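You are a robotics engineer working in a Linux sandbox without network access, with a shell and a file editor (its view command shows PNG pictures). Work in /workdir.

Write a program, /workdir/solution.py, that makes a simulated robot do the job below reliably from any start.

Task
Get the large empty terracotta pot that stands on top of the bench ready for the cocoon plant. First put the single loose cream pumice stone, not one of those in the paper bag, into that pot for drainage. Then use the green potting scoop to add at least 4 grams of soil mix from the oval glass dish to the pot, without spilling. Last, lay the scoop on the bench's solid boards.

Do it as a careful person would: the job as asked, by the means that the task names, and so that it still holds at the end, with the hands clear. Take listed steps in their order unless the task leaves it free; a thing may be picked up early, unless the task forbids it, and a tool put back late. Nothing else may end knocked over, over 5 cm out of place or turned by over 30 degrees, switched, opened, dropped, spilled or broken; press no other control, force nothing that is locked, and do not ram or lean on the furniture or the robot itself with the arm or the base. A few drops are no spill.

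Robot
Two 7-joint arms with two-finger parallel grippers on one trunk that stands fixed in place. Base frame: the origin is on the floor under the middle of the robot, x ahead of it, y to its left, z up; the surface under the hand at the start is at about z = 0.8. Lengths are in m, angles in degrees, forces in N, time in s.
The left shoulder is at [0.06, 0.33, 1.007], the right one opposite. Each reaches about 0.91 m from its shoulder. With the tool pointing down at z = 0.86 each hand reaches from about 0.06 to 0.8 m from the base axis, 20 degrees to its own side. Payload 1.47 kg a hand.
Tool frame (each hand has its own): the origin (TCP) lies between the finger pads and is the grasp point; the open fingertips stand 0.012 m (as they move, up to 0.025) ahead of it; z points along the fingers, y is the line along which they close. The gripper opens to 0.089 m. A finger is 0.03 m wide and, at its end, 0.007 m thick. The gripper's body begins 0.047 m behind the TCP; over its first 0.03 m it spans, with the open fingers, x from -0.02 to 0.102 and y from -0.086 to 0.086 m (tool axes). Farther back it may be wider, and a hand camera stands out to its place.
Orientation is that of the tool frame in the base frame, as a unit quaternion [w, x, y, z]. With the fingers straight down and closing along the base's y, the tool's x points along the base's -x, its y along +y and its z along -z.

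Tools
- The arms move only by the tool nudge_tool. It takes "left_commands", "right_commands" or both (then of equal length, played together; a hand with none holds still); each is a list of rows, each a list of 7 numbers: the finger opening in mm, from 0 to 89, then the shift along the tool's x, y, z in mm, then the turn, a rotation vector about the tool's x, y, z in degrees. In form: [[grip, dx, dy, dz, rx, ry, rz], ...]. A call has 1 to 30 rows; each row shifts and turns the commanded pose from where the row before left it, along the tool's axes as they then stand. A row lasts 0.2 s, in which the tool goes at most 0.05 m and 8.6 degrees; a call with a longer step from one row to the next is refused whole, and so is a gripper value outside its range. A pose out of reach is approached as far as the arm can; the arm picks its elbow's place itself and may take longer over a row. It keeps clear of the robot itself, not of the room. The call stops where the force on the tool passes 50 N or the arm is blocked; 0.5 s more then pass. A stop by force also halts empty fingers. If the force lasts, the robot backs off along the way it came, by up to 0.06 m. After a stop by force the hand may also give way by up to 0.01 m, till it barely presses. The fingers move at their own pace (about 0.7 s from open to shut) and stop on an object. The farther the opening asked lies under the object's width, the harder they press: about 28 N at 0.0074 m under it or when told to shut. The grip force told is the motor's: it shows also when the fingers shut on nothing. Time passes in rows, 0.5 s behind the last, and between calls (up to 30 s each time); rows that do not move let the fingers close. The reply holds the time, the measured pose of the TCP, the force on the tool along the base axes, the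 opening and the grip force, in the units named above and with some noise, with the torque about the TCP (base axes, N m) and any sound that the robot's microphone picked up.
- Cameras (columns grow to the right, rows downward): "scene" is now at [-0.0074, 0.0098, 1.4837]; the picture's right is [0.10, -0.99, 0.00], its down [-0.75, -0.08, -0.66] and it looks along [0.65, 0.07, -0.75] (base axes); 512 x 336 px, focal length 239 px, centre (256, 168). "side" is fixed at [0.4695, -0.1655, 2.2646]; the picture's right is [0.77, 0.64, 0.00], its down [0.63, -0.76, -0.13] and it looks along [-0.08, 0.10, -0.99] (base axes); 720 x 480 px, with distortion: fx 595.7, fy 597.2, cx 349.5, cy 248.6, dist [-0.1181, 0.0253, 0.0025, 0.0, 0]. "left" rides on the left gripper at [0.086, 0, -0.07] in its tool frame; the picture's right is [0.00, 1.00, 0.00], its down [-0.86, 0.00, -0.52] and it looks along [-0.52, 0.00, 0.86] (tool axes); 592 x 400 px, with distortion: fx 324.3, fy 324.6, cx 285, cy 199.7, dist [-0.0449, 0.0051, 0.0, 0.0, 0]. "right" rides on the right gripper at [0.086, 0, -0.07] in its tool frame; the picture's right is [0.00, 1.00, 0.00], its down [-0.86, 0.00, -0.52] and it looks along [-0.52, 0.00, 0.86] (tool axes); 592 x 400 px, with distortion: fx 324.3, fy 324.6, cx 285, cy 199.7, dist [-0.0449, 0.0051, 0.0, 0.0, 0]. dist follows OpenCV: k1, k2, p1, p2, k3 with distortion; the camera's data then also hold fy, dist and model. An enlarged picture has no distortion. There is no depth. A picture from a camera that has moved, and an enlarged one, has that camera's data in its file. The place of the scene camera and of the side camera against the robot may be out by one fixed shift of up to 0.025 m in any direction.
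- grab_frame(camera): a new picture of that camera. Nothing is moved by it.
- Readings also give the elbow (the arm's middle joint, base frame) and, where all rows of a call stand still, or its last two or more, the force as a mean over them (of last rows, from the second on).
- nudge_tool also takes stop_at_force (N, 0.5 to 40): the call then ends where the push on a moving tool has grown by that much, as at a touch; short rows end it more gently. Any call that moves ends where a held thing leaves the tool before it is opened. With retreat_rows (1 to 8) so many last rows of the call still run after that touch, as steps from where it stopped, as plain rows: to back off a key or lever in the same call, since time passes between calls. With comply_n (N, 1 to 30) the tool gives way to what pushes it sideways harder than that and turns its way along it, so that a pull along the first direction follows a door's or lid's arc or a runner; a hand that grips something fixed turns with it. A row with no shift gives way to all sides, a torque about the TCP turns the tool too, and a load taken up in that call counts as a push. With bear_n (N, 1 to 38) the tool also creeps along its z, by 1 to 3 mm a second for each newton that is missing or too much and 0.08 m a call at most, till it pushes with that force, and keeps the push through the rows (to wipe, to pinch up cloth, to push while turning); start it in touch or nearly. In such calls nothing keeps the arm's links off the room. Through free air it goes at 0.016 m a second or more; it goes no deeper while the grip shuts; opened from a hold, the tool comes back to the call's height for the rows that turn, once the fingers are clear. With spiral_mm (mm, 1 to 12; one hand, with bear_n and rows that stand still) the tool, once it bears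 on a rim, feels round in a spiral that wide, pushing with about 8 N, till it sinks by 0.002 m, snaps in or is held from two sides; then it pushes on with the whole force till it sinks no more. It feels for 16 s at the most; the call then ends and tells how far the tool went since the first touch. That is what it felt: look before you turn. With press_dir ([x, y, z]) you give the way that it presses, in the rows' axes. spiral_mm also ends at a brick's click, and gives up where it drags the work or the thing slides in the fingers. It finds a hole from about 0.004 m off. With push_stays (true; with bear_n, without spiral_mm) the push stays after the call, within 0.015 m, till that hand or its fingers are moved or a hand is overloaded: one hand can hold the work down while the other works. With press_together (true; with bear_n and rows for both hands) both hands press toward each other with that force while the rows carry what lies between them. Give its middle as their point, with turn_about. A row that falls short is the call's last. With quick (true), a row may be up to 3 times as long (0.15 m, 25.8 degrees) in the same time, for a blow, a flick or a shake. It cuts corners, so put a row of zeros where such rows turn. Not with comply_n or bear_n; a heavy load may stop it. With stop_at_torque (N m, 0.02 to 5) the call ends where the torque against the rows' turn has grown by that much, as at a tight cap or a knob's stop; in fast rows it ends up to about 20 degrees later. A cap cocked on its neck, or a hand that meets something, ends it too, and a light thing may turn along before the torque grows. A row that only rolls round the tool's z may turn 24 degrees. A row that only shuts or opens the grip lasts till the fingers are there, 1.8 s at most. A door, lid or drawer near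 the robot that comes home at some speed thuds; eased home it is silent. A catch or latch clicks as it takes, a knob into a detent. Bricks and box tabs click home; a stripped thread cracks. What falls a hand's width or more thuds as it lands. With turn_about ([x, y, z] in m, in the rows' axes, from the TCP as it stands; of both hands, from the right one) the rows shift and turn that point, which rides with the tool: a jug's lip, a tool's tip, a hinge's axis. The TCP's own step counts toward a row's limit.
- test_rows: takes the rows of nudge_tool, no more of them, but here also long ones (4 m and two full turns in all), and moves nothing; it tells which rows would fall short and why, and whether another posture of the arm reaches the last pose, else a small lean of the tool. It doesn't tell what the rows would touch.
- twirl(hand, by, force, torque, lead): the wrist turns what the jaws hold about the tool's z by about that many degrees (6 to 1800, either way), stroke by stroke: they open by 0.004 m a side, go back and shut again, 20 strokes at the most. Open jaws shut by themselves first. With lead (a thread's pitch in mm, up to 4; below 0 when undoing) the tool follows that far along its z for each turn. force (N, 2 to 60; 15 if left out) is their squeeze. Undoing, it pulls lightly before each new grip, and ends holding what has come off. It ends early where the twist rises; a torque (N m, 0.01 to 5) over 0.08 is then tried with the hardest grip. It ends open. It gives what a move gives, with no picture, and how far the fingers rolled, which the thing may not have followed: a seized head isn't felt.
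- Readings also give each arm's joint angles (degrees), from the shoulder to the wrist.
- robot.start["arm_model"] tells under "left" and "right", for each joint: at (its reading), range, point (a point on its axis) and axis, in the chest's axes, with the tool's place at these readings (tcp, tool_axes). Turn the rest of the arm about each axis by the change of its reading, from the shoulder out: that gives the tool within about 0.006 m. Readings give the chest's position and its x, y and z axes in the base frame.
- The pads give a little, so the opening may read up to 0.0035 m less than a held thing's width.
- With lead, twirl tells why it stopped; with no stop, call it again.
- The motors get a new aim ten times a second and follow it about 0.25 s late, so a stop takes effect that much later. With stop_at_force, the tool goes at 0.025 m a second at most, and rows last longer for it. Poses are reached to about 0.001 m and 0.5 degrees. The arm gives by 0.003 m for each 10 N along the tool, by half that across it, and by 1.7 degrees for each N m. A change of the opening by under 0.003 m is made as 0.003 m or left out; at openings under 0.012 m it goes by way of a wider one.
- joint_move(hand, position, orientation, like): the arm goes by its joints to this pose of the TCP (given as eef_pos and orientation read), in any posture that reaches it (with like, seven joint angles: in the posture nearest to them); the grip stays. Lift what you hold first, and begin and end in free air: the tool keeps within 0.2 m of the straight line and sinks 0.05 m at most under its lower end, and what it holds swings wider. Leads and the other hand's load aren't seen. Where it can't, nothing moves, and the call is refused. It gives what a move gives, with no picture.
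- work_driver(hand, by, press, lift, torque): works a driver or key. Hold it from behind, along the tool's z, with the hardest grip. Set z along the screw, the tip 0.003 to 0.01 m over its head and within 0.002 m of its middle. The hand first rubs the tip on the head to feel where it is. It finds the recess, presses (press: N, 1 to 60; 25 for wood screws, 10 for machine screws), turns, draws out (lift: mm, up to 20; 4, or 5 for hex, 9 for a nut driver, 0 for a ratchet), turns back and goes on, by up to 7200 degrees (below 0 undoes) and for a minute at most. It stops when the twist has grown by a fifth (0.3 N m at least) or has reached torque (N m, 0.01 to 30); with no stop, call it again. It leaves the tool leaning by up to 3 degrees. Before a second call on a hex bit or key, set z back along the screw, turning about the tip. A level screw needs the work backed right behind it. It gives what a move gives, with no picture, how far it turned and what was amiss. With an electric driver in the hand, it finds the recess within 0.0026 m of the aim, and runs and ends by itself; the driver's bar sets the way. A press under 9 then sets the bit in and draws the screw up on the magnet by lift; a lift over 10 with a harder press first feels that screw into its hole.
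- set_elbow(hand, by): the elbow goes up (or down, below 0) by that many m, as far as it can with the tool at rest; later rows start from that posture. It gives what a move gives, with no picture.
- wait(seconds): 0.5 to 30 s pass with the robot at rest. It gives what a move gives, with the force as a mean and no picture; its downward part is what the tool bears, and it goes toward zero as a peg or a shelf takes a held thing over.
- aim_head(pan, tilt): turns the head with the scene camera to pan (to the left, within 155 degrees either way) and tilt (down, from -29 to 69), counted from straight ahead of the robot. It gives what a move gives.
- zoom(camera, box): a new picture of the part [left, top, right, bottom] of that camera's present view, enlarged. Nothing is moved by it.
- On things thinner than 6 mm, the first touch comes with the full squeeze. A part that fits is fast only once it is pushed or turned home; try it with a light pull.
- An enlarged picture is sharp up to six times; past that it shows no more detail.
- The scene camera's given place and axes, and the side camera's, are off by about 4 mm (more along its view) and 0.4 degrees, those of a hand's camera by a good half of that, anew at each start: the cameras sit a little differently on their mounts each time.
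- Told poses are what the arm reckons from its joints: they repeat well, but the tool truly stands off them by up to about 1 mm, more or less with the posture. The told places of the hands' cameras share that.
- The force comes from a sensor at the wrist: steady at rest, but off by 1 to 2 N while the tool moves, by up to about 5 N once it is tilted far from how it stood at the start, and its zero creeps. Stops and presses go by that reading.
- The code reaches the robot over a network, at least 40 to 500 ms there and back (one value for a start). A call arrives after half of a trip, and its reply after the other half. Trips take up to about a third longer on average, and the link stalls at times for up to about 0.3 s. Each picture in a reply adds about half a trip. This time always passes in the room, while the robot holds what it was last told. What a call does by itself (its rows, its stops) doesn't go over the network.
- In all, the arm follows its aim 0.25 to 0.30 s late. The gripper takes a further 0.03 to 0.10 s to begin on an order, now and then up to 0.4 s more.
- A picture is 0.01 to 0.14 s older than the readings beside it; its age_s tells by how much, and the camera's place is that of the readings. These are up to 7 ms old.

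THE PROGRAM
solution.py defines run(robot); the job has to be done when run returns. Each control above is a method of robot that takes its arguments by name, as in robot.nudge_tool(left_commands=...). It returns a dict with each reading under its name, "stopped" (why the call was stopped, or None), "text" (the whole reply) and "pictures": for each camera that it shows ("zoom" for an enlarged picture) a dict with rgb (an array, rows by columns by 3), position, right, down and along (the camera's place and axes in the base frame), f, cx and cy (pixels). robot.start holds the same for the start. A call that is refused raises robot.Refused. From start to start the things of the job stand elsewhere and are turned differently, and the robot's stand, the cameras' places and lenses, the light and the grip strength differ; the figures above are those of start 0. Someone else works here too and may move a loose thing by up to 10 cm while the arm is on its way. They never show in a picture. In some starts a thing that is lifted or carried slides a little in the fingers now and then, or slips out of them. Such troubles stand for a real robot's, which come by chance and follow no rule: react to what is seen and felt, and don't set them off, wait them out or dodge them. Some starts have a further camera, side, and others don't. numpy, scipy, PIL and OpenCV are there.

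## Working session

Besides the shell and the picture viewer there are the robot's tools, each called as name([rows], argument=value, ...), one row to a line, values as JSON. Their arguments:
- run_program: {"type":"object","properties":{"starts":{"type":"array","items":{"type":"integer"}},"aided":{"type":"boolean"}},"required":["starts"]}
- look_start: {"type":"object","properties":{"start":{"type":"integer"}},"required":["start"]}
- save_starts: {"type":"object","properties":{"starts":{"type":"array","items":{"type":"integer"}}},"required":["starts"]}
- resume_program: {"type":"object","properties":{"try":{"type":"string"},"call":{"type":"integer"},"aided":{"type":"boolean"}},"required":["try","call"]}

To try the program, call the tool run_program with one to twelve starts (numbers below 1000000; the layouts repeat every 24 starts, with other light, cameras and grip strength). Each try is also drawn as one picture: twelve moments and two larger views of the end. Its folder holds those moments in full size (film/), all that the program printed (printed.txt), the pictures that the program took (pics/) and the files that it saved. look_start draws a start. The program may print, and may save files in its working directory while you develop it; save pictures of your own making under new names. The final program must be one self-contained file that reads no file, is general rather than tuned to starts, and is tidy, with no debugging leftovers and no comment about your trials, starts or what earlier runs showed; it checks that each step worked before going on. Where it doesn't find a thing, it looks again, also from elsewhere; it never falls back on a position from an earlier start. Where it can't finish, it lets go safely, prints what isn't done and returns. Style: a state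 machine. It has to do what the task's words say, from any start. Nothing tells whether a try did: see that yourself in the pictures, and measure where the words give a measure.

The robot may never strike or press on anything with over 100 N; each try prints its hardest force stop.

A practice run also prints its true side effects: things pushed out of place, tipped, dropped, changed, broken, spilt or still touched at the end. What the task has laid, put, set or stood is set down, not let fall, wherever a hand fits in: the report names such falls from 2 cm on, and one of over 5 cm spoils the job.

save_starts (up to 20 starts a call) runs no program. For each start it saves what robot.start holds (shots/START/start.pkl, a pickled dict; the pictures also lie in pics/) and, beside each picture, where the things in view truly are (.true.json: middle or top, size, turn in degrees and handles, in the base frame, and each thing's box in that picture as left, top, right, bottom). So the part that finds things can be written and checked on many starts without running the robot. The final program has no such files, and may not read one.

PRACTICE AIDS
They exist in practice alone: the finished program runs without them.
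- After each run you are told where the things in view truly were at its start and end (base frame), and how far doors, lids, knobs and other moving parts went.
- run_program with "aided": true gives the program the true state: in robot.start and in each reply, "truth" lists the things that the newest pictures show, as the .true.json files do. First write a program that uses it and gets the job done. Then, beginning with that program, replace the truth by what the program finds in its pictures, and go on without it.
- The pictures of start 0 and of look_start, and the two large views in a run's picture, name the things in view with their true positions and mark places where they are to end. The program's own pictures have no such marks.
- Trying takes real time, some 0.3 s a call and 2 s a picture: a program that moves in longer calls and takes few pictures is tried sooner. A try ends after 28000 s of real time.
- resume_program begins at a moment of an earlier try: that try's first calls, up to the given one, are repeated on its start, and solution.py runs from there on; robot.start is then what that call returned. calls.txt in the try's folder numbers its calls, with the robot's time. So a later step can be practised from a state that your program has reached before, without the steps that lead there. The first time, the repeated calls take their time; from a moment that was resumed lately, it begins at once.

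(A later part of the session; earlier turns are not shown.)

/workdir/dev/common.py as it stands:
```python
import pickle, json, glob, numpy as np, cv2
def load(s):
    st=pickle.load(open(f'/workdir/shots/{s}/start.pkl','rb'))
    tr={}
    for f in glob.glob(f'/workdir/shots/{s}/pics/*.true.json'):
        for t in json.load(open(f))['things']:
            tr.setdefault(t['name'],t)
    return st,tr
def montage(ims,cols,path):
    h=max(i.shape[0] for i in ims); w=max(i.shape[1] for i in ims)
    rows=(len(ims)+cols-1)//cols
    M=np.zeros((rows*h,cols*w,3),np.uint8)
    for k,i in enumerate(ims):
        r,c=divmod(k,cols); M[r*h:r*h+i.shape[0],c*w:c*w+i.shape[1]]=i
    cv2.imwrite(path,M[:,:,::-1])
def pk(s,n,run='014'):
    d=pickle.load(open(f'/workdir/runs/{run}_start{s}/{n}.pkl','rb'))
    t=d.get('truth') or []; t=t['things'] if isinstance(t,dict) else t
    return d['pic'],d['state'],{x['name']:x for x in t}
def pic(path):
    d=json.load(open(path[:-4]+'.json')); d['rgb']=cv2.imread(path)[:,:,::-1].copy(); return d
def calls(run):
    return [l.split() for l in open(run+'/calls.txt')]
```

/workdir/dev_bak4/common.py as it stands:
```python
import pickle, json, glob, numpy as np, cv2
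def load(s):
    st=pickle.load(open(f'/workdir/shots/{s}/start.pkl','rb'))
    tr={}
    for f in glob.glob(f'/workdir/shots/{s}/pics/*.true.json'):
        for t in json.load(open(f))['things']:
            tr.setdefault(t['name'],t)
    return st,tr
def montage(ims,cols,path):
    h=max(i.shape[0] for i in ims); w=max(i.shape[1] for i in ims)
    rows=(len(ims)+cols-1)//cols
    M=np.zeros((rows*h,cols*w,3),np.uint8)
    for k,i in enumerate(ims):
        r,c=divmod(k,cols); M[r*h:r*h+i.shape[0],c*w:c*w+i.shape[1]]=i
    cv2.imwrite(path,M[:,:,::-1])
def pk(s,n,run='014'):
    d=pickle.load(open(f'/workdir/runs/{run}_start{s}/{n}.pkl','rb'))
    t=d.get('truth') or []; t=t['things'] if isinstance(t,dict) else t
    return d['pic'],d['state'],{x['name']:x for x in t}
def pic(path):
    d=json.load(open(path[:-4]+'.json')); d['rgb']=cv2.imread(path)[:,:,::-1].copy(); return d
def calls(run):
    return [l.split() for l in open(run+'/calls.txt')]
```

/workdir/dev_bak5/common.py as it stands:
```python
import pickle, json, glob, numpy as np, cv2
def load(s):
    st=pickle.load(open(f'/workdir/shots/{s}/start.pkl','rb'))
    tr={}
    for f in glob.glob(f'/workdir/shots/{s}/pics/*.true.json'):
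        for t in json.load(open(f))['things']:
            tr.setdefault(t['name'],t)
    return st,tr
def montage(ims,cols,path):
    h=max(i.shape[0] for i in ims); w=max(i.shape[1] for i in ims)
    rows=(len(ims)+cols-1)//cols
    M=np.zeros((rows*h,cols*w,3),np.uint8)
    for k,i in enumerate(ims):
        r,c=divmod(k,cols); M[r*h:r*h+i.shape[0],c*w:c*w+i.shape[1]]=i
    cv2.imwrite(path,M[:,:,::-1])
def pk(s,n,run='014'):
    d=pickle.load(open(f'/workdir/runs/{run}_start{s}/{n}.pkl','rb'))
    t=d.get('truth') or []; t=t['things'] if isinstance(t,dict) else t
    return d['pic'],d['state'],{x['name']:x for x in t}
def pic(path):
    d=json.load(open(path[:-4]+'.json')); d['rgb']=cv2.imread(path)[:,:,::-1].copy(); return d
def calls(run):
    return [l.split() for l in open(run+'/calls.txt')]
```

run_program(starts=[360,361,362,363,364,365,366,367,368,369,370,371])

```text
start 360: the program ran to its end; ended at 155 s after 95 calls; force stops 0; side effects: none; picture: runs/036_start360/film.png
truly, at the start (base frame, m): pumice stone middle [0.36, 0.382, 0.811], turned -6.0 degrees; large terracotta pot middle [0.388, -0.229, 0.849], turned -116.0 degrees; green potting scoop middle [0.402, -0.37, 0.804], turned 9.0 degrees; oval glass dish middle [0.39, 0.1, 0.826], turned -90.0 degrees; potting bench top [0.46, 0.05, 0.8], turned -90.0 degrees; cocoon plant leaf middle [0.528, -0.028, 0.805], turned 40.0 degrees; cocoon plant leaf middle [0.583, 0.041, 0.805], turned -70.0 degrees; sprung prong of the tweezer spoon middle [0.565, 0.261, 0.805], turned to -0.0 degrees (shut 0.0, open 15.0); cocoon plant leaf middle [0.572, -0.103, 0.805], turned -140.0 degrees; tool drawer middle [0.416, 0.05, 0.705], slid to 0.0 (shut 0.0, open 0.32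); cream glazed pot middle [0.575, -0.335, 0.858], turned -90.0 degrees; shrivelled leaf middle [0.543, -0.182, 0.803], turned -55.0 degrees; tweezer spoon middle [0.581, 0.285, 0.805], turned 70.0 degrees
truly, at the end (base frame, m): pumice stone middle [0.385, -0.239, 0.818], turned -102.0 degrees; large terracotta pot middle [0.388, -0.229, 0.849], turned -116.0 degrees; green potting scoop middle [0.403, -0.416, 0.804], turned 60.0 degrees; oval glass dish middle [0.39, 0.1, 0.826], turned -90.0 degrees; potting bench top [0.46, 0.05, 0.8], turned -90.0 degrees; lid middle [0.6, 0.605, 0.894], turned -90.0 degrees; pebble cup middle [0.575, -0.495, 0.838], turned -90.0 degrees; fertiliser jar middle [0.6, 0.605, 0.849], turned -90.0 degrees; cream glazed pot middle [0.575, -0.335, 0.858], turned -90.0 degrees; fertiliser saucer middle [0.625, 0.44, 0.809], turned -90.0 degrees; kitchen scale tare button middle [0.509, 0.74, 0.819], slid to -0.0 (shut 0.0, open 0.002); moisture meter middle [0.675, -0.668, 0.813], turned -90.0 degrees; tweezer spoon middle [0.581, 0.285, 0.805], turned 70.0 degrees; pot saucer middle [0.575, -0.71, 0.81], turned -90.0 degrees; sprung prong of the tweezer spoon middle [0.565, 0.261, 0.805], turned to -0.0 degrees (shut 0.0, open 15.0)
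truly, parts that move: sprung prong of the tweezer spoon turns from 0 (shut) to 15 (open) degrees: -0 at the start, -0 to -0 on the way, -0 at the end; tool drawer slides from 0 (shut) to 320 (open) mm: 0 at the start, 0 to 0 on the way, 0 at the end; cloth drawer slides from 0 (shut) to 320 (open) mm: 0 at the start, 0 to 0 on the way, 0 at the end; kitchen scale tare button slides from 0 (shut) to 2 (open) mm: -0 at the start, -0 to -0 on the way, -0 at the end; label drawer slides from 0 (shut) to 320 (open) mm: 0 at the start, 0 to 0 on the way, 0 at the end
Done: the stone and the soil mix are in the pot, and the scoop lies on the bench.

start 361: the program ran to its end; ended at 265 s after 164 calls; force stops 0; side effects: none; picture: runs/036_start361/film.png
truly, at the start (base frame, m): pumice stone middle [0.357, 0.313, 0.811], turned -39.0 degrees; large terracotta pot middle [0.408, -0.222, 0.849], turned 143.0 degrees; green potting scoop middle [0.343, -0.392, 0.804], turned -148.0 degrees; oval glass dish middle [0.361, 0.105, 0.826], turned -88.0 degrees; potting bench top [0.46, 0.05, 0.8], turned -90.0 degrees; cocoon plant leaf middle [0.528, -0.028, 0.805], turned 40.0 degrees; cream glazed pot middle [0.575, -0.335, 0.858], turned -90.0 degrees; shrivelled leaf middle [0.543, -0.182, 0.803], turned -55.0 degrees; cocoon plant leaf middle [0.583, 0.041, 0.805], turned -70.0 degrees; cocoon plant leaf middle [0.572, -0.103, 0.805], turned -140.0 degrees
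truly, at the end (base frame, m): pumice stone middle [0.388, -0.232, 0.815], turned -64.0 degrees; large terracotta pot middle [0.408, -0.222, 0.849], turned 143.0 degrees; green potting scoop middle [0.36, -0.402, 0.804], turned 30.0 degrees; oval glass dish middle [0.361, 0.105, 0.826], turned -88.0 degrees; potting bench top [0.46, 0.05, 0.8], turned -90.0 degrees; lid middle [0.6, 0.605, 0.894], turned -90.0 degrees; pebble cup middle [0.575, -0.495, 0.838], turned -90.0 degrees; fertiliser jar middle [0.6, 0.605, 0.849], turned -90.0 degrees; cream glazed pot middle [0.575, -0.335, 0.858], turned -90.0 degrees; fertiliser saucer middle [0.625, 0.44, 0.809], turned -90.0 degrees; kitchen scale tare button middle [0.509, 0.74, 0.819], slid to -0.0 (shut 0.0, open 0.002); moisture meter middle [0.675, -0.668, 0.813], turned -90.0 degrees; pot saucer middle [0.575, -0.71, 0.81], turned -90.0 degrees; tweezer spoon middle [0.581, 0.285, 0.805], turned 70.0 degrees; sprung prong of the tweezer spoon middle [0.565, 0.261, 0.805], turned to -0.0 degrees (shut 0.0, open 15.0)
truly, parts that move: kitchen scale tare button slides from 0 (shut) to 2 (open) mm: -0 at the start, -0 to -0 on the way, -0 at the end; sprung prong of the tweezer spoon turns from 0 (shut) to 15 (open) degrees: -0 at the start, -0 to -0 on the way, -0 at the end; tool drawer slides from 0 (shut) to 320 (open) mm: 0 at the start, 0 to 0 on the way, 0 at the end; label drawer slides from 0 (shut) to 320 (open) mm: 0 at the start, 0 to 0 on the way, 0 at the end; cloth drawer slides from 0 (shut) to 320 (open) mm: 0 at the start, 0 to 0 on the way, 0 at the end
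pick_scoop: the right hand lost what it held
dig: the right hand lost what it held
Done: the stone and the soil mix are in the pot, and the scoop lies on the bench.

start 362: the program ran to its end; ended at 183 s after 95 calls; force stops 0; side effects: none; picture: runs/036_start362/film.png
truly, at the start (base frame, m): pumice stone middle [0.346, 0.275, 0.811], turned -63.0 degrees; large terracotta pot middle [0.45, -0.2, 0.849], turned -90.0 degrees; green potting scoop middle [0.341, -0.435, 0.804], turned -72.0 degrees; oval glass dish middle [0.44, 0.05, 0.826], turned -90.0 degrees; potting bench top [0.51, 0.0, 0.8], turned -90.0 degrees; cocoon plant leaf middle [0.578, -0.078, 0.805], turned 40.0 degrees; cocoon plant leaf middle [0.633, -0.009, 0.805], turned -70.0 degrees; shrivelled leaf middle [0.593, -0.232, 0.803], turned -55.0 degrees
truly, at the end (base frame, m): pumice stone middle [0.422, -0.212, 0.815], turned -59.0 degrees; large terracotta pot middle [0.45, -0.2, 0.849], turned -90.0 degrees; green potting scoop middle [0.385, -0.478, 0.804], turned 60.0 degrees; oval glass dish middle [0.44, 0.05, 0.826], turned -90.0 degrees; potting bench top [0.51, 0.0, 0.8], turned -90.0 degrees; lid middle [0.65, 0.555, 0.894], turned -90.0 degrees; pebble cup middle [0.625, -0.545, 0.838], turned -90.0 degrees; cream glazed pot middle [0.625, -0.385, 0.858], turned -90.0 degrees; fertiliser jar middle [0.65, 0.555, 0.849], turned -90.0 degrees; kitchen scale tare button middle [0.559, 0.69, 0.819], slid to -0.0 (shut 0.0, open 0.002); fertiliser saucer middle [0.675, 0.39, 0.809], turned -90.0 degrees
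truly, parts that move: tool drawer slides from 0 (shut) to 320 (open) mm: 0 at the start, 0 to 0 on the way, 0 at the end; kitchen scale tare button slides from 0 (shut) to 2 (open) mm: -0 at the start, -0 to -0 on the way, -0 at the end; sprung prong of the tweezer spoon turns from 0 (shut) to 15 (open) degrees: -0 at the start, -0 to -0 on the way, -0 at the end; label drawer slides from 0 (shut) to 320 (open) mm: 0 at the start, 0 to 0 on the way, 0 at the end; cloth drawer slides from 0 (shut) to 320 (open) mm: 0 at the start, 0 to 0 on the way, 0 at the end
Done: the stone and the soil mix are in the pot, and the scoop lies on the bench.

start 363: the program ran to its end; ended at 135 s after 85 calls; force stops 0; side effects: none; picture: runs/036_start363/film.png
truly, at the start (base frame, m): pumice stone middle [0.517, 0.529, 0.811], turned -99.0 degrees; large terracotta pot middle [0.371, -0.214, 0.849], turned 37.0 degrees; green potting scoop middle [0.425, -0.437, 0.804], turned 32.0 degrees; oval glass dish middle [0.44, 0.1, 0.826], turned -90.0 degrees; potting bench top [0.51, 0.05, 0.8], turned -90.0 degrees; cocoon plant leaf middle [0.578, -0.028, 0.805], turned 40.0 degrees; cocoon plant leaf middle [0.633, 0.041, 0.805], turned -70.0 degrees; tool drawer middle [0.466, 0.05, 0.705], slid to 0.0 (shut 0.0, open 0.32); cocoon plant leaf middle [0.622, -0.103, 0.805], turned -140.0 degrees; sprung prong of the tweezer spoon middle [0.615, 0.261, 0.805], turned to -0.0 degrees (shut 0.0, open 15.0); shrivelled leaf middle [0.593, -0.182, 0.803], turned -55.0 degrees
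truly, at the end (base frame, m): pumice stone middle [0.401, -0.205, 0.816], turned -14.0 degrees; large terracotta pot middle [0.371, -0.214, 0.849], turned 37.0 degrees; green potting scoop middle [0.425, -0.437, 0.804], turned 61.0 degrees; oval glass dish middle [0.44, 0.1, 0.826], turned -90.0 degrees; potting bench top [0.51, 0.05, 0.8], turned -90.0 degrees; lid middle [0.65, 0.605, 0.894], turned -90.0 degrees; pebble cup middle [0.625, -0.495, 0.838], turned -90.0 degrees; fertiliser jar middle [0.65, 0.605, 0.849], turned -90.0 degrees; cream glazed pot middle [0.625, -0.335, 0.858], turned -90.0 degrees; fertiliser saucer middle [0.675, 0.44, 0.809], turned -90.0 degrees; kitchen scale tare button middle [0.559, 0.74, 0.819], slid to -0.0 (shut 0.0, open 0.002)
truly, parts that move: tool drawer slides from 0 (shut) to 320 (open) mm: 0 at the start, 0 to 0 on the way, 0 at the end; sprung prong of the tweezer spoon turns from 0 (shut) to 15 (open) degrees: -0 at the start, -0 to -0 on the way, -0 at the end; kitchen scale tare button slides from 0 (shut) to 2 (open) mm: -0 at the start, -0 to -0 on the way, -0 at the end; label drawer slides from 0 (shut) to 320 (open) mm: 0 at the start, 0 to 0 on the way, 0 at the end; cloth drawer slides from 0 (shut) to 320 (open) mm: 0 at the start, 0 to 0 on the way, 0 at the end; meter needle turns from -48 (shut) to 48 (open) degrees: -46 at the start, -46 to -46 on the way, -46 at the end
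Done: the stone and the soil mix are in the pot, and the scoop lies on the bench.

start 364: the program ran to its end; ended at 171 s after 102 calls; force stops 0; side effects: none; picture: runs/036_start364/film.png
truly, at the start (base frame, m): pumice stone middle [0.514, 0.363, 0.811], turned 177.0 degrees; large terracotta pot middle [0.418, -0.123, 0.849], turned -176.0 degrees; green potting scoop middle [0.348, -0.296, 0.804], turned 154.0 degrees; oval glass dish middle [0.398, 0.137, 0.826], turned -90.0 degrees; potting bench top [0.51, 0.05, 0.8], turned -90.0 degrees; shrivelled leaf middle [0.593, -0.182, 0.803], turned -55.0 degrees; cocoon plant leaf middle [0.578, -0.028, 0.805], turned 40.0 degrees; cocoon plant leaf middle [0.622, -0.103, 0.805], turned -140.0 degrees; cream glazed pot middle [0.625, -0.335, 0.858], turned -90.0 degrees
truly, at the end (base frame, m): pumice stone middle [0.389, -0.12, 0.815], turned 72.0 degrees; large terracotta pot middle [0.418, -0.123, 0.849], turned -176.0 degrees; green potting scoop middle [0.381, -0.358, 0.804], turned 60.0 degrees; oval glass dish middle [0.398, 0.137, 0.826], turned -90.0 degrees; potting bench top [0.51, 0.05, 0.8], turned -90.0 degrees; lid middle [0.65, 0.605, 0.894], turned -90.0 degrees; pebble cup middle [0.625, -0.495, 0.838], turned -90.0 degrees; fertiliser jar middle [0.65, 0.605, 0.849], turned -90.0 degrees; cream glazed pot middle [0.625, -0.335, 0.858], turned -90.0 degrees; fertiliser saucer middle [0.675, 0.44, 0.809], turned -90.0 degrees; kitchen scale tare button middle [0.559, 0.74, 0.819], slid to -0.0 (shut 0.0, open 0.002)
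truly, parts that move: kitchen scale tare button slides from 0 (shut) to 2 (open) mm: -0 at the start, -0 to -0 on the way, -0 at the end; tool drawer slides from 0 (shut) to 320 (open) mm: 0 at the start, 0 to 0 on the way, 0 at the end; sprung prong of the tweezer spoon turns from 0 (shut) to 15 (open) degrees: -0 at the start, -0 to -0 on the way, -0 at the end; label drawer slides from 0 (shut) to 320 (open) mm: 0 at the start, 0 to 0 on the way, 0 at the end; cloth drawer slides from 0 (shut) to 320 (open) mm: 0 at the start, 0 to 0 on the way, 0 at the end
pick_scoop: the right hand lost what it held
Done: the stone and the soil mix are in the pot, and the scoop lies on the bench.

start 365: the program ran to its end; ended at 139 s after 85 calls; force stops 0; side effects: none; picture: runs/036_start365/film.png
truly, at the start (base frame, m): pumice stone middle [0.286, 0.346, 0.811], turned 179.0 degrees; large terracotta pot middle [0.359, -0.159, 0.849], turned 82.0 degrees; green potting scoop middle [0.329, -0.382, 0.804], turned 8.0 degrees; oval glass dish middle [0.324, 0.122, 0.826], turned -104.0 degrees; potting bench top [0.46, 0.05, 0.8], turned -90.0 degrees; cocoon plant leaf middle [0.528, -0.028, 0.805], turned 40.0 degrees; cocoon plant leaf middle [0.583, 0.041, 0.805], turned -70.0 degrees; sprung prong of the tweezer spoon middle [0.565, 0.261, 0.805], turned to -0.0 degrees (shut 0.0, open 15.0); cocoon plant leaf middle [0.572, -0.103, 0.805], turned -140.0 degrees; tool drawer middle [0.416, 0.05, 0.705], slid to 0.0 (shut 0.0, open 0.32); tweezer spoon middle [0.581, 0.285, 0.805], turned 70.0 degrees
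truly, at the end (base frame, m): pumice stone middle [0.381, -0.15, 0.818], turned 61.0 degrees; large terracotta pot middle [0.359, -0.159, 0.849], turned 82.0 degrees; green potting scoop middle [0.33, -0.399, 0.804], turned 60.0 degrees; oval glass dish middle [0.324, 0.122, 0.826], turned -104.0 degrees; potting bench top [0.46, 0.05, 0.8], turned -90.0 degrees; lid middle [0.6, 0.605, 0.894], turned -90.0 degrees; pebble cup middle [0.575, -0.495, 0.838], turned -90.0 degrees; fertiliser jar middle [0.6, 0.605, 0.849], turned -90.0 degrees; cream glazed pot middle [0.575, -0.335, 0.858], turned -90.0 degrees; fertiliser saucer middle [0.625, 0.44, 0.809], turned -90.0 degrees; kitchen scale tare button middle [0.509, 0.74, 0.819], slid to -0.0 (shut 0.0, open 0.002); moisture meter middle [0.675, -0.668, 0.813], turned -90.0 degrees; tweezer spoon middle [0.581, 0.285, 0.805], turned 70.0 degrees; pot saucer middle [0.575, -0.71, 0.81], turned -90.0 degrees; sprung prong of the tweezer spoon middle [0.565, 0.261, 0.805], turned to -0.0 degrees (shut 0.0, open 15.0)
truly, parts that move: sprung prong of the tweezer spoon turns from 0 (shut) to 15 (open) degrees: -0 at the start, -0 to -0 on the way, -0 at the end; tool drawer slides from 0 (shut) to 320 (open) mm: 0 at the start, 0 to 0 on the way, 0 at the end; kitchen scale tare button slides from 0 (shut) to 2 (open) mm: -0 at the start, -0 to -0 on the way, -0 at the end; label drawer slides from 0 (shut) to 320 (open) mm: 0 at the start, 0 to 0 on the way, 0 at the end; cloth drawer slides from 0 (shut) to 320 (open) mm: 0 at the start, 0 to 0 on the way, 0 at the end
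Done: the stone and the soil mix are in the pot, and the scoop lies on the bench.

start 366: the program ran to its end; ended at 140 s after 85 calls; force stops 0; side effects: none; picture: runs/036_start366/film.png
truly, at the start (base frame, m): pumice stone middle [0.468, 0.358, 0.811], turned 89.0 degrees; large terracotta pot middle [0.471, -0.194, 0.849], turned -80.0 degrees; green potting scoop middle [0.395, -0.336, 0.804], turned -19.0 degrees; oval glass dish middle [0.369, 0.105, 0.826], turned -80.0 degrees; potting bench top [0.51, 0.05, 0.8], turned -90.0 degrees
truly, at the end (base frame, m): pumice stone middle [0.486, -0.195, 0.818], turned 8.0 degrees; large terracotta pot middle [0.471, -0.194, 0.849], turned -80.0 degrees; green potting scoop middle [0.398, -0.333, 0.804], turned 120.0 degrees; oval glass dish middle [0.369, 0.105, 0.826], turned -80.0 degrees; potting bench top [0.51, 0.05, 0.8], turned -90.0 degrees; lid middle [0.65, 0.605, 0.894], turned -90.0 degrees; pebble cup middle [0.625, -0.495, 0.838], turned -90.0 degrees; fertiliser jar middle [0.65, 0.605, 0.849], turned -90.0 degrees; cream glazed pot middle [0.625, -0.335, 0.858], turned -90.0 degrees; fertiliser saucer middle [0.675, 0.44, 0.809], turned -90.0 degrees; kitchen scale tare button middle [0.559, 0.74, 0.819], slid to -0.0 (shut 0.0, open 0.002)
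truly, parts that move: kitchen scale tare button slides from 0 (shut) to 2 (open) mm: -0 at the start, -0 to -0 on the way, -0 at the end; sprung prong of the tweezer spoon turns from 0 (shut) to 15 (open) degrees: -0 at the start, -0 to -0 on the way, -0 at the end; label drawer slides from 0 (shut) to 320 (open) mm: 0 at the start, 0 to 0 on the way, 0 at the end; tool drawer slides from 0 (shut) to 320 (open) mm: 0 at the start, 0 to 0 on the way, 0 at the end; cloth drawer slides from 0 (shut) to 320 (open) mm: 0 at the start, 0 to 0 on the way, 0 at the end
Done: the stone and the soil mix are in the pot, and the scoop lies on the bench.

start 367: the program ran to its end; ended at 138 s after 85 calls; force stops 0; side effects: none; picture: runs/036_start367/film.png
truly, at the start (base frame, m): pumice stone middle [0.337, 0.402, 0.811], turned -177.0 degrees; large terracotta pot middle [0.387, -0.175, 0.849], turned 113.0 degrees; green potting scoop middle [0.453, -0.374, 0.804], turned 50.0 degrees; oval glass dish middle [0.44, 0.15, 0.826], turned -90.0 degrees; potting bench top [0.51, 0.1, 0.8], turned -90.0 degrees; cocoon plant leaf middle [0.578, 0.022, 0.805], turned 40.0 degrees; cocoon plant leaf middle [0.633, 0.091, 0.805], turned -70.0 degrees; cream glazed pot middle [0.625, -0.285, 0.858], turned -90.0 degrees; cocoon plant leaf middle [0.622, -0.053, 0.805], turned -140.0 degrees; tool drawer middle [0.466, 0.1, 0.705], slid to 0.0 (shut 0.0, open 0.32)
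truly, at the end (base frame, m): pumice stone middle [0.366, -0.194, 0.818], turned 160.0 degrees; large terracotta pot middle [0.387, -0.175, 0.849], turned 113.0 degrees; green potting scoop middle [0.453, -0.405, 0.804], turned 30.0 degrees; oval glass dish middle [0.44, 0.15, 0.826], turned -90.0 degrees; potting bench top [0.51, 0.1, 0.8], turned -90.0 degrees; lid middle [0.65, 0.655, 0.894], turned -90.0 degrees; pebble cup middle [0.625, -0.445, 0.838], turned -90.0 degrees; fertiliser jar middle [0.65, 0.655, 0.849], turned -90.0 degrees; cream glazed pot middle [0.625, -0.285, 0.858], turned -90.0 degrees; fertiliser saucer middle [0.675, 0.49, 0.809], turned -90.0 degrees; pot saucer middle [0.625, -0.66, 0.81], turned -90.0 degrees; tweezer spoon middle [0.631, 0.335, 0.805], turned 70.0 degrees; sprung prong of the tweezer spoon middle [0.615, 0.311, 0.805], turned to -0.0 degrees (shut 0.0, open 15.0)
truly, parts that move: tool drawer slides from 0 (shut) to 320 (open) mm: 0 at the start, 0 to 0 on the way, 0 at the end; sprung prong of the tweezer spoon turns from 0 (shut) to 15 (open) degrees: -0 at the start, -0 to -0 on the way, -0 at the end; label drawer slides from 0 (shut) to 320 (open) mm: 0 at the start, 0 to 0 on the way, 0 at the end; kitchen scale tare button slides from 0 (shut) to 2 (open) mm: -0 at the start, -0 to -0 on the way, -0 at the end; cloth drawer slides from 0 (shut) to 320 (open) mm: 0 at the start, 0 to 0 on the way, 0 at the end; meter needle turns from -48 (shut) to 48 (open) degrees: -46 at the start, -46 to -46 on the way, -46 at the end
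Done: the stone and the soil mix are in the pot, and the scoop lies on the bench.

start 368: the program ran to its end; ended at 164 s after 86 calls; force stops 0; side effects: none; picture: runs/036_start368/film.png
truly, at the start (base frame, m): pumice stone middle [0.534, 0.436, 0.811], turned 17.0 degrees; large terracotta pot middle [0.4, -0.15, 0.849], turned -90.0 degrees; green potting scoop middle [0.4, -0.41, 0.804], turned -135.0 degrees; oval glass dish middle [0.368, 0.12, 0.826], turned 86.0 degrees; potting bench top [0.46, 0.05, 0.8], turned -90.0 degrees; shrivelled leaf middle [0.543, -0.182, 0.803], turned -55.0 degrees; cocoon plant leaf middle [0.528, -0.028, 0.805], turned 40.0 degrees; cream glazed pot middle [0.575, -0.335, 0.858], turned -90.0 degrees; cocoon plant leaf middle [0.572, -0.103, 0.805], turned -140.0 degrees
truly, at the end (base frame, m): pumice stone middle [0.405, -0.161, 0.818], turned -76.0 degrees; large terracotta pot middle [0.4, -0.15, 0.849], turned -90.0 degrees; green potting scoop middle [0.401, -0.449, 0.804], turned 60.0 degrees; oval glass dish middle [0.368, 0.12, 0.826], turned 86.0 degrees; potting bench top [0.46, 0.05, 0.8], turned -90.0 degrees; lid middle [0.6, 0.605, 0.894], turned -90.0 degrees; pebble cup middle [0.575, -0.495, 0.838], turned -90.0 degrees; fertiliser jar middle [0.6, 0.605, 0.849], turned -90.0 degrees; cream glazed pot middle [0.575, -0.335, 0.858], turned -90.0 degrees; fertiliser saucer middle [0.625, 0.44, 0.809], turned -90.0 degrees; kitchen scale tare button middle [0.509, 0.74, 0.819], slid to -0.0 (shut 0.0, open 0.002); moisture meter middle [0.675, -0.668, 0.813], turned -90.0 degrees; tweezer spoon middle [0.581, 0.285, 0.805], turned 70.0 degrees; pot saucer middle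 [0.575, -0.71, 0.81], turned -90.0 degrees; sprung prong of the tweezer spoon middle [0.565, 0.261, 0.805], turned to -0.0 degrees (shut 0.0, open 15.0)
truly, parts that move: kitchen scale tare button slides from 0 (shut) to 2 (open) mm: -0 at the start, -0 to -0 on the way, -0 at the end; sprung prong of the tweezer spoon turns from 0 (shut) to 15 (open) degrees: -0 at the start, -0 to -0 on the way, -0 at the end; tool drawer slides from 0 (shut) to 320 (open) mm: 0 at the start, 0 to 0 on the way, 0 at the end; label drawer slides from 0 (shut) to 320 (open) mm: 0 at the start, 0 to 0 on the way, 0 at the end; cloth drawer slides from 0 (shut) to 320 (open) mm: 0 at the start, 0 to 0 on the way, 0 at the end; meter needle turns from -48 (shut) to 48 (open) degrees: -46 at the start, -46 to -46 on the way, -46 at the end
Done: the stone and the soil mix are in the pot, and the scoop lies on the bench.

start 369: the program ran to its end; ended at 147 s after 85 calls; force stops 0; side effects: none; picture: runs/036_start369/film.png
truly, at the start (base frame, m): pumice stone middle [0.534, 0.181, 0.811], turned 48.0 degrees; large terracotta pot middle [0.339, -0.145, 0.849], turned 70.0 degrees; green potting scoop middle [0.318, -0.29, 0.804], turned -179.0 degrees; oval glass dish middle [0.319, 0.122, 0.826], turned 97.0 degrees; potting bench top [0.46, 0.05, 0.8], turned -90.0 degrees; cocoon plant leaf middle [0.528, -0.028, 0.805], turned 40.0 degrees; cream glazed pot middle [0.575, -0.335, 0.858], turned -90.0 degrees; cocoon plant leaf middle [0.583, 0.041, 0.805], turned -70.0 degrees; shrivelled leaf middle [0.543, -0.182, 0.803], turned -55.0 degrees; sprung prong of the tweezer spoon middle [0.565, 0.261, 0.805], turned to -0.0 degrees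 (shut 0.0, open 15.0)
truly, at the end (base frame, m): pumice stone middle [0.35, -0.131, 0.818], turned 88.0 degrees; large terracotta pot middle [0.339, -0.145, 0.849], turned 70.0 degrees; green potting scoop middle [0.349, -0.329, 0.804], turned 60.0 degrees; oval glass dish middle [0.319, 0.122, 0.826], turned 97.0 degrees; potting bench top [0.46, 0.05, 0.8], turned -90.0 degrees; lid middle [0.6, 0.605, 0.894], turned -90.0 degrees; pebble cup middle [0.575, -0.495, 0.838], turned -90.0 degrees; fertiliser jar middle [0.6, 0.605, 0.849], turned -90.0 degrees; cream glazed pot middle [0.575, -0.335, 0.858], turned -90.0 degrees; fertiliser saucer middle [0.625, 0.44, 0.809], turned -90.0 degrees; kitchen scale tare button middle [0.509, 0.74, 0.819], slid to -0.0 (shut 0.0, open 0.002); tweezer spoon middle [0.581, 0.285, 0.805], turned 70.0 degrees; moisture meter middle [0.675, -0.668, 0.813], turned -90.0 degrees; pot saucer middle [0.575, -0.71, 0.81], turned -90.0 degrees; sprung prong of the tweezer spoon middle [0.565, 0.261, 0.805], turned to -0.0 degrees (shut 0.0, open 15.0)
truly, parts that move: sprung prong of the tweezer spoon turns from 0 (shut) to 15 (open) degrees: -0 at the start, -0 to -0 on the way, -0 at the end; kitchen scale tare button slides from 0 (shut) to 2 (open) mm: -0 at the start, -0 to -0 on the way, -0 at the end; tool drawer slides from 0 (shut) to 320 (open) mm: 0 at the start, 0 to 0 on the way, 0 at the end; cloth drawer slides from 0 (shut) to 320 (open) mm: 0 at the start, 0 to 0 on the way, 0 at the end
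Done: the stone and the soil mix are in the pot, and the scoop lies on the bench.

start 370: the program ran to its end; ended at 164 s after 96 calls; force stops 0; side effects: none; picture: runs/036_start370/film.png
truly, at the start (base frame, m): pumice stone middle [0.52, 0.449, 0.811], turned -158.0 degrees; large terracotta pot middle [0.423, -0.209, 0.849], turned 23.0 degrees; green potting scoop middle [0.332, -0.459, 0.804], turned -97.0 degrees; oval glass dish middle [0.39, 0.05, 0.826], turned -90.0 degrees; potting bench top [0.46, 0.0, 0.8], turned -90.0 degrees; cocoon plant leaf middle [0.528, -0.078, 0.805], turned 40.0 degrees; cocoon plant leaf middle [0.583, -0.009, 0.805], turned -70.0 degrees; sprung prong of the tweezer spoon middle [0.565, 0.211, 0.805], turned to -0.0 degrees (shut 0.0, open 15.0); cocoon plant leaf middle [0.572, -0.153, 0.805], turned -140.0 degrees; tool drawer middle [0.416, 0.0, 0.705], slid to 0.0 (shut 0.0, open 0.32); tweezer spoon middle [0.581, 0.235, 0.805], turned 70.0 degrees; shrivelled leaf middle [0.543, -0.232, 0.803], turned -55.0 degrees
truly, at the end (base frame, m): pumice stone middle [0.426, -0.191, 0.818], turned 160.0 degrees; large terracotta pot middle [0.423, -0.209, 0.849], turned 23.0 degrees; green potting scoop middle [0.335, -0.453, 0.804], turned 60.0 degrees; oval glass dish middle [0.39, 0.05, 0.826], turned -90.0 degrees; potting bench top [0.46, 0.0, 0.8], turned -90.0 degrees; lid middle [0.6, 0.555, 0.894], turned -90.0 degrees; pebble cup middle [0.575, -0.545, 0.838], turned -90.0 degrees; fertiliser jar middle [0.6, 0.555, 0.849], turned -90.0 degrees; cream glazed pot middle [0.585, -0.384, 0.858], turned -89.0 degrees; kitchen scale tare button middle [0.509, 0.69, 0.819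], slid to -0.0 (shut 0.0, open 0.002); fertiliser saucer middle [0.625, 0.39, 0.809], turned -90.0 degrees; moisture meter middle [0.675, -0.718, 0.813], turned -90.0 degrees
truly, parts that move: sprung prong of the tweezer spoon turns from 0 (shut) to 15 (open) degrees: -0 at the start, -0 to -0 on the way, -0 at the end; tool drawer slides from 0 (shut) to 320 (open) mm: 0 at the start, 0 to 0 on the way, 0 at the end; kitchen scale tare button slides from 0 (shut) to 2 (open) mm: -0 at the start, -0 to -0 on the way, -0 at the end; label drawer slides from 0 (shut) to 320 (open) mm: 0 at the start, 0 to 0 on the way, 0 at the end; cloth drawer slides from 0 (shut) to 320 (open) mm: 0 at the start, 0 to 0 on the way, 0 at the end
Done: the stone and the soil mix are in the pot, and the scoop lies on the bench.

start 371: the program ran to its end; ended at 160 s after 87 calls; force stops 0; side effects: none; picture: runs/036_start371/film.png
truly, at the start (base frame, m): pumice stone middle [0.512, 0.251, 0.811], turned -129.0 degrees; large terracotta pot middle [0.364, -0.155, 0.849], turned 37.0 degrees; green potting scoop middle [0.297, -0.418, 0.804], turned 106.0 degrees; oval glass dish middle [0.352, 0.081, 0.826], turned -180.0 degrees; potting bench top [0.46, 0.0, 0.8], turned -90.0 degrees; cream glazed pot middle [0.575, -0.385, 0.858], turned -90.0 degrees; shrivelled leaf middle [0.543, -0.232, 0.803], turned -55.0 degrees; cocoon plant leaf middle [0.572, -0.153, 0.805], turned -140.0 degrees; cocoon plant leaf middle [0.528, -0.078, 0.805], turned 40.0 degrees
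truly, at the end (base frame, m): pumice stone middle [0.366, -0.144, 0.818], turned -157.0 degrees; large terracotta pot middle [0.364, -0.155, 0.849], turned 37.0 degrees; green potting scoop middle [0.327, -0.419, 0.804], turned 60.0 degrees; oval glass dish middle [0.352, 0.081, 0.826], turned -180.0 degrees; potting bench top [0.46, 0.0, 0.8], turned -90.0 degrees; lid middle [0.6, 0.555, 0.894], turned -90.0 degrees; pebble cup middle [0.575, -0.545, 0.838], turned -90.0 degrees; cream glazed pot middle [0.575, -0.385, 0.858], turned -90.0 degrees; fertiliser jar middle [0.6, 0.555, 0.849], turned -90.0 degrees; kitchen scale tare button middle [0.509, 0.69, 0.819], slid to -0.0 (shut 0.0, open 0.002); fertiliser saucer middle [0.625, 0.39, 0.809], turned -90.0 degrees; moisture meter middle [0.675, -0.718, 0.813], turned -90.0 degrees
truly, parts that move: tool drawer slides from 0 (shut) to 320 (open) mm: 0 at the start, 0 to 0 on the way, 0 at the end; kitchen scale tare button slides from 0 (shut) to 2 (open) mm: -0 at the start, -0 to -0 on the way, -0 at the end; sprung prong of the tweezer spoon turns from 0 (shut) to 15 (open) degrees: -0 at the start, -0 to -0 on the way, -0 at the end; label drawer slides from 0 (shut) to 320 (open) mm: 0 at the start, 0 to 0 on the way, 0 at the end; cloth drawer slides from 0 (shut) to 320 (open) mm: 0 at the start, 0 to 0 on the way, 0 at the end
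Done: the stone and the soil mix are in the pot, and the scoop lies on the bench.
```

```bash
cd /workdir; cmp solution.py dev/final_a.py && echo same; cd runs/036_start370; ls; ls pics | grep -v json | tr '\n' ' '; echo; cut -c1-110 calls.txt | sed -n 30,97p | awk '{printf "%s | ", $0} NR%3==0{print ""}'
```

```text
same
calls.txt
film
film.png
pics
printed.txt
solution.py
000_left.png 000_right.png 000_scene.png 000_side.png 005_scene.png 007_right.png 009_scene.png 010_zoom.png 015_left.png 017_left.png 026_left.png 038_left.png 039_left.png 043_scene.png 048_right.png 050_right.png 062_right.png 064_scene.png 069_right.png 073_right.png 074_right.png 076_scene.png 081_right.png 085_right.png 089_right.png 090_right.png 094_right.png 099_right.png 106_right.png 113_left.png 114_left.png 
30 48.3 s joint_move | 31 49.2 s nudge_tool | 32 49.4 s grab_frame | 
33 49.5 s grab_frame | 34 50.3 s nudge_tool | 35 52.3 s joint_move | 
36 52.4 s grab_frame | 37 54.7 s nudge_tool | 38 57.8 s joint_move | 
39 58.5 s nudge_tool | 40 58.6 s grab_frame | 41 60.5 s nudge_tool | 
42 60.6 s grab_frame | 43 62.0 s nudge_tool | 44 64.6 s nudge_tool | 
45 65.4 s nudge_tool | 46 66.6 s nudge_tool | 47 67.8 s nudge_tool | 
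48 70.4 s nudge_tool | 49 77.0 s nudge_tool | 50 78.0 s nudge_tool | 
51 78.1 s grab_frame | 52 79.4 s nudge_tool | 53 79.5 s grab_frame | 
54 80.6 s nudge_tool | 55 86.6 s nudge_tool | 56 89.2 s nudge_tool | 
57 89.2 s grab_frame | 58 95.9 s nudge_tool | 59 97.4 s nudge_tool | 
60 97.5 s grab_frame | 61 97.7 s grab_frame | 62 100.0 s nudge_tool | 
63 100.1 s grab_frame | 64 101.2 s nudge_tool | 65 108.4 s nudge_tool | 
66 111.4 s nudge_tool | 67 111.5 s grab_frame | 68 118.2 s nudge_tool | 
69 119.6 s nudge_tool | 70 119.6 s grab_frame | 71 121.1 s nudge_tool | 
72 125.1 s nudge_tool | 73 125.2 s grab_frame | 74 125.3 s grab_frame | 
75 131.6 s nudge_tool | 76 135.4 s nudge_tool | 77 135.4 s grab_frame | 
78 139.1 s nudge_tool | 79 141.9 s nudge_tool | 80 143.3 s nudge_tool | 
81 143.4 s grab_frame | 82 144.4 s nudge_tool | 83 146.9 s nudge_tool | 
84 148.1 s nudge_tool | 85 149.6 s nudge_tool | 86 151.3 s nudge_tool | 
87 151.4 s grab_frame | 88 152.7 s nudge_tool | 89 154.9 s joint_move | 
90 155.7 s nudge_tool | 91 158.3 s joint_move | 92 159.9 s nudge_tool | 
93 159.9 s grab_frame | 94 160.1 s grab_frame | 95 160.9 s nudge_tool | 
96 163.5 s joint_move | 
```

View /workdir/runs/036_start370/film.png

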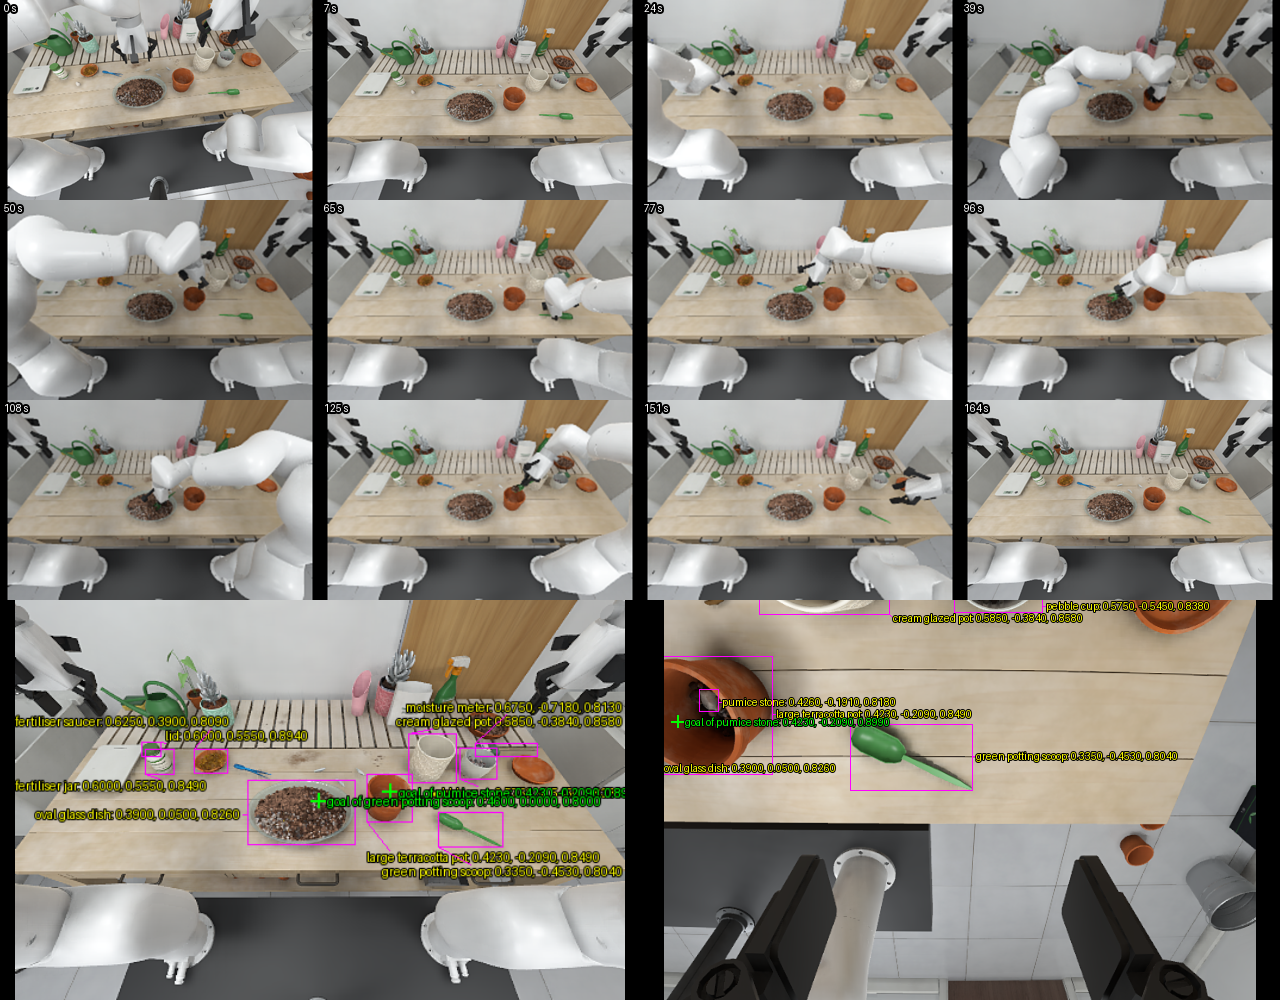

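```bash
cd /workdir/runs/036_start370; ls film | tr '\n' ' '; python - <<'EOF'
import cv2,numpy as np
fs=['pics/009_scene.png','pics/043_scene.png','pics/064_scene.png','pics/076_scene.png']
ims=[]
for f in fs:
    im=cv2.resize(cv2.imread(f)[95:205,300:420],None,fx=2.6,fy=2.6,interpolation=cv2.INTER_CUBIC)
    cv2.line(im,(0,int((146-95)*2.6)),(400,int((146-95)*2.6)),(0,0,255),1)
    cv2.putText(im,f[5:8],(4,16),0,.6,(255,0,0),2); ims.append(im)
cv2.imwrite('/tmp/cream.png',np.hstack(ims))
ref=cv2.imread(fs[0],0).astype(np.float32)
t=ref[108:150,332:370]
for f in fs:
    r=cv2.matchTemplate(cv2.imread(f,0).astype(np.float32)[100:158,324:378],t,cv2.TM_CCOEFF_NORMED); k=np.unravel_index(r.argmax(),r.shape); print(f,k,r.max())
EOF
cd /workdir/runs; sed -n '/== pick_scoop/,/== dig/p' 033_start346/log.txt | cut -c1-140
```

```text
00_0s.png 01_7s.png 02_24s.png 03_39s.png 04_50s.png 05_65s.png 06_77s.png 07_96s.png 08_108s.png 09_125s.png 10_151s.png 11_164s.png pics/009_scene.png (np.int64(8), np.int64(8)) 0.99999934
pics/043_scene.png (np.int64(8), np.int64(8)) 0.98429894
pics/064_scene.png (np.int64(6), np.int64(7)) 0.7303056
pics/076_scene.png (np.int64(6), np.int64(7)) 0.6854745
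== pick_scoop 50
lean 26
  nudge t 52.6 right (0.4399 -0.4998 1.16) w 0.089 F (0.1 -0.3 -0.1) (3 -10 -24 95 -4 94 -20) None
  joint t 55.6 right (0.341 -0.4481 1.05) w 0.089 (-8 -37 4 140 -24 79 94) None
  nudge t 56.4 right (0.3416 -0.4482 1.031) w 0.089 F (0.3 -0.6 0.4) (-9 -38 4 143 -24 76 96) None
scoop 0.8975 (0.33 -0.464 0.8112) 265
scoop at (0.331 -0.4643 0.8112) -96.06
  nudge t 58.5 right (0.3317 -0.4514 0.9008) w 0.0339 F (0.1 -0.8 0.4) (-12 -31 4 160 -30 54 106) None
scoop 0.8981 (0.331 -0.4643 0.8112) 265
scoop at (0.3309 -0.4616 0.8112) -96.75
  nudge t 59.9 right (0.3333 -0.4477 0.8604) w 0.0339 F (0.1 -0.4 0.2) (-14 -25 6 162 -33 47 113) None
  nudge t 62.6 right (0.3325 -0.4481 0.8289) w 0.0339 F (-0.2 -0.4 1.2) (-16 -19 7 163 -38 40 118) stopped in row 10 (right hand): the force
  nudge t 63.3 right (0.3324 -0.4482 0.8309) w 0.0339 F (0.1 -0.6 0.1) (-16 -19 7 163 -38 41 118) None
  nudge t 64.3 right (0.3324 -0.4482 0.8308) w 0.0096 F (0.2 -0.5 0.1) (-16 -19 7 163 -38 41 118) None
  nudge t 65.5 right (0.3318 -0.4482 0.8511) w 0.0096 F (0.1 -0.7 0.1) (-15 -23 6 163 -35 45 114) None
inward (0.11 0 0)
  nudge t 67.8 right (0.4427 -0.4485 0.9823) w 0.0096 F (0.2 -0.5 -0.1) (-14 -14 9 132 -26 65 104) None
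== dig 67.8
```

View /tmp/cream.png

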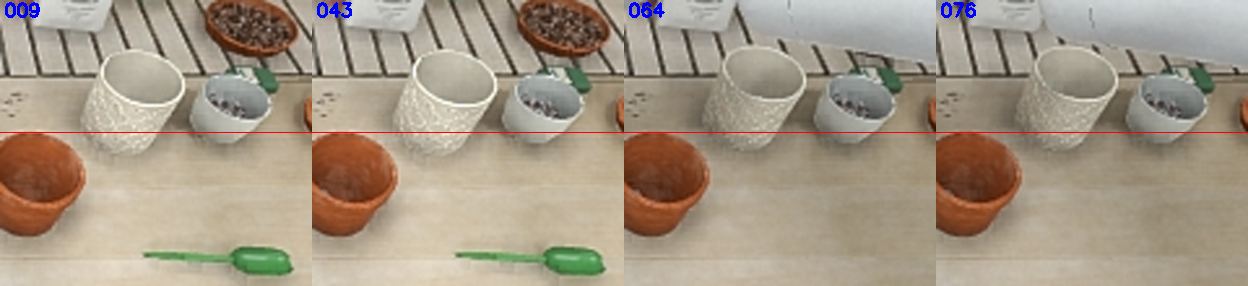

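```bash
cd /workdir; cat > solution.py <<'EOF'
def run(robot):
    s = robot.start
    print(s["right_eef_pos"], s["right_force"], s["right_joint angles"])
    robot.grab_frame(camera="scene")
EOF
```

```text
(no output)
```

resume_program(try="036_start370", call=48)

```text
start 370: the program ran to its end; ended at 70 s after 1 calls; force stops 0; side effects: big spoon is still touched; picture: runs/037_start370/film.png
truly, at the start (base frame, m): pumice stone middle [0.52, 0.449, 0.811], turned -158.0 degrees; large terracotta pot middle [0.423, -0.209, 0.849], turned 23.0 degrees; green potting scoop middle [0.332, -0.459, 0.804], turned -97.0 degrees; oval glass dish middle [0.39, 0.05, 0.826], turned -90.0 degrees; potting bench top [0.46, 0.0, 0.8], turned -90.0 degrees; cocoon plant leaf middle [0.528, -0.078, 0.805], turned 40.0 degrees; cocoon plant leaf middle [0.583, -0.009, 0.805], turned -70.0 degrees; sprung prong of the tweezer spoon middle [0.565, 0.211, 0.805], turned to -0.0 degrees (shut 0.0, open 15.0); cocoon plant leaf middle [0.572, -0.153, 0.805], turned -140.0 degrees; tool drawer middle [0.416, 0.0, 0.705], slid to 0.0 (shut 0.0, open 0.32); tweezer spoon middle [0.581, 0.235, 0.805], turned 70.0 degrees; shrivelled leaf middle [0.543, -0.232, 0.803], turned -55.0 degrees
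truly, at the end (base frame, m): pumice stone middle [0.426, -0.191, 0.818], turned 160.0 degrees; large terracotta pot middle [0.423, -0.209, 0.849], turned 23.0 degrees; green potting scoop middle [0.473, -0.458, 0.955], turned -97.0 degrees; oval glass dish middle [0.39, 0.05, 0.826], turned -90.0 degrees; potting bench top [0.46, 0.0, 0.8], turned -90.0 degrees; cream glazed pot middle [0.585, -0.384, 0.858], turned -89.0 degrees; pebble cup middle [0.575, -0.545, 0.838], turned -90.0 degrees; shrivelled leaf middle [0.543, -0.232, 0.803], turned -55.0 degrees; cloth drawer middle [0.417, -0.533, 0.705], slid to 0.0 (shut 0.0, open 0.32); lid middle [0.6, 0.555, 0.894], turned -90.0 degrees; meter needle middle [0.668, -0.632, 0.823], turned to -46.0 degrees (shut -48.0, open 48.0); moisture meter middle [0.675, -0.718, 0.813], turned -90.0 degrees; cocoon plant leaf middle [0.572, -0.153, 0.805], turned -140.0 degrees; fertiliser jar middle [0.6, 0.555, 0.849], turned -90.0 degrees; pot saucer middle [0.575, -0.76, 0.81], turned -90.0 degrees; pumice stone middle [0.839, -0.388, 0.846], turned 8.0 degrees
truly, parts that move: sprung prong of the tweezer spoon turns from 0 (shut) to 15 (open) degrees: -0 at the start, -0 to -0 on the way, -0 at the end; tool drawer slides from 0 (shut) to 320 (open) mm: 0 at the start, 0 to 0 on the way, 0 at the end; kitchen scale tare button slides from 0 (shut) to 2 (open) mm: -0 at the start, -0 to -0 on the way, -0 at the end; label drawer slides from 0 (shut) to 320 (open) mm: 0 at the start, 0 to 0 on the way, 0 at the end; cloth drawer slides from 0 (shut) to 320 (open) mm: 0 at the start, 0 to 0 on the way, 0 at the end; meter needle turns from -48 (shut) to 48 (open) degrees: -46 at the start, -46 to -46 on the way, -46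 at the end
[0.4754, -0.4403, 0.9816] [0.1, -0.3, -0.8] [-14.1, -7.7, 11.2, 125.4, -26.7, 66.2, 105.2]
```

```bash
cd /workdir; cp dev/final_a.py solution.py; wc -l solution.py
```

```text
1238 solution.py
```

```bash
cd /workdir/dev; cat q5.py | head -50
```

```text
import sys,os,glob,json,importlib.util,pickle,types
from common import *
os.chdir('/tmp/q')
spec=importlib.util.spec_from_file_location('S','/workdir/solution.py'); S=importlib.util.module_from_spec(spec); spec.loader.exec_module(S)
st,_=load(0)
out=[]
for s,f,sh,pot,dish,scoop,cream in pickle.load(open('/workdir/dev/bench_cases.pkl','rb')):
    v=S.View(pic(f)); v.eye+=sh; dish=S.Pose(*dish); scoop=S.Pose(*scoop)
    things=[np.vstack([S.at_height(pot,S.BENCH_Z+z)+r*S.CIRCLE for z,r in S.POT_PROFILE]),np.vstack([dish.raised(dz).apply(S.CIRCLE*S.DISH_HALF_AXES) for dz in (-0.03,0.012)]),scoop.apply(S.SCOOP_OUTLINE)]
    j=S.Job(types.SimpleNamespace(start=st)); j.bench=S.Bench(v,things); j.pot=pot; j.dish=dish
    out.append((s%24,s,j.digging_lean(scoop)))
    if s==121:
        sc=S.lying_scoop([0.414,-0.3805],-146.2); print([(l,j.crowding(S.scoop_grasp(sc,l),S.SCOOP_OPENING)) for l in S.SCOOP_LEANS])
print(sorted(out))
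```

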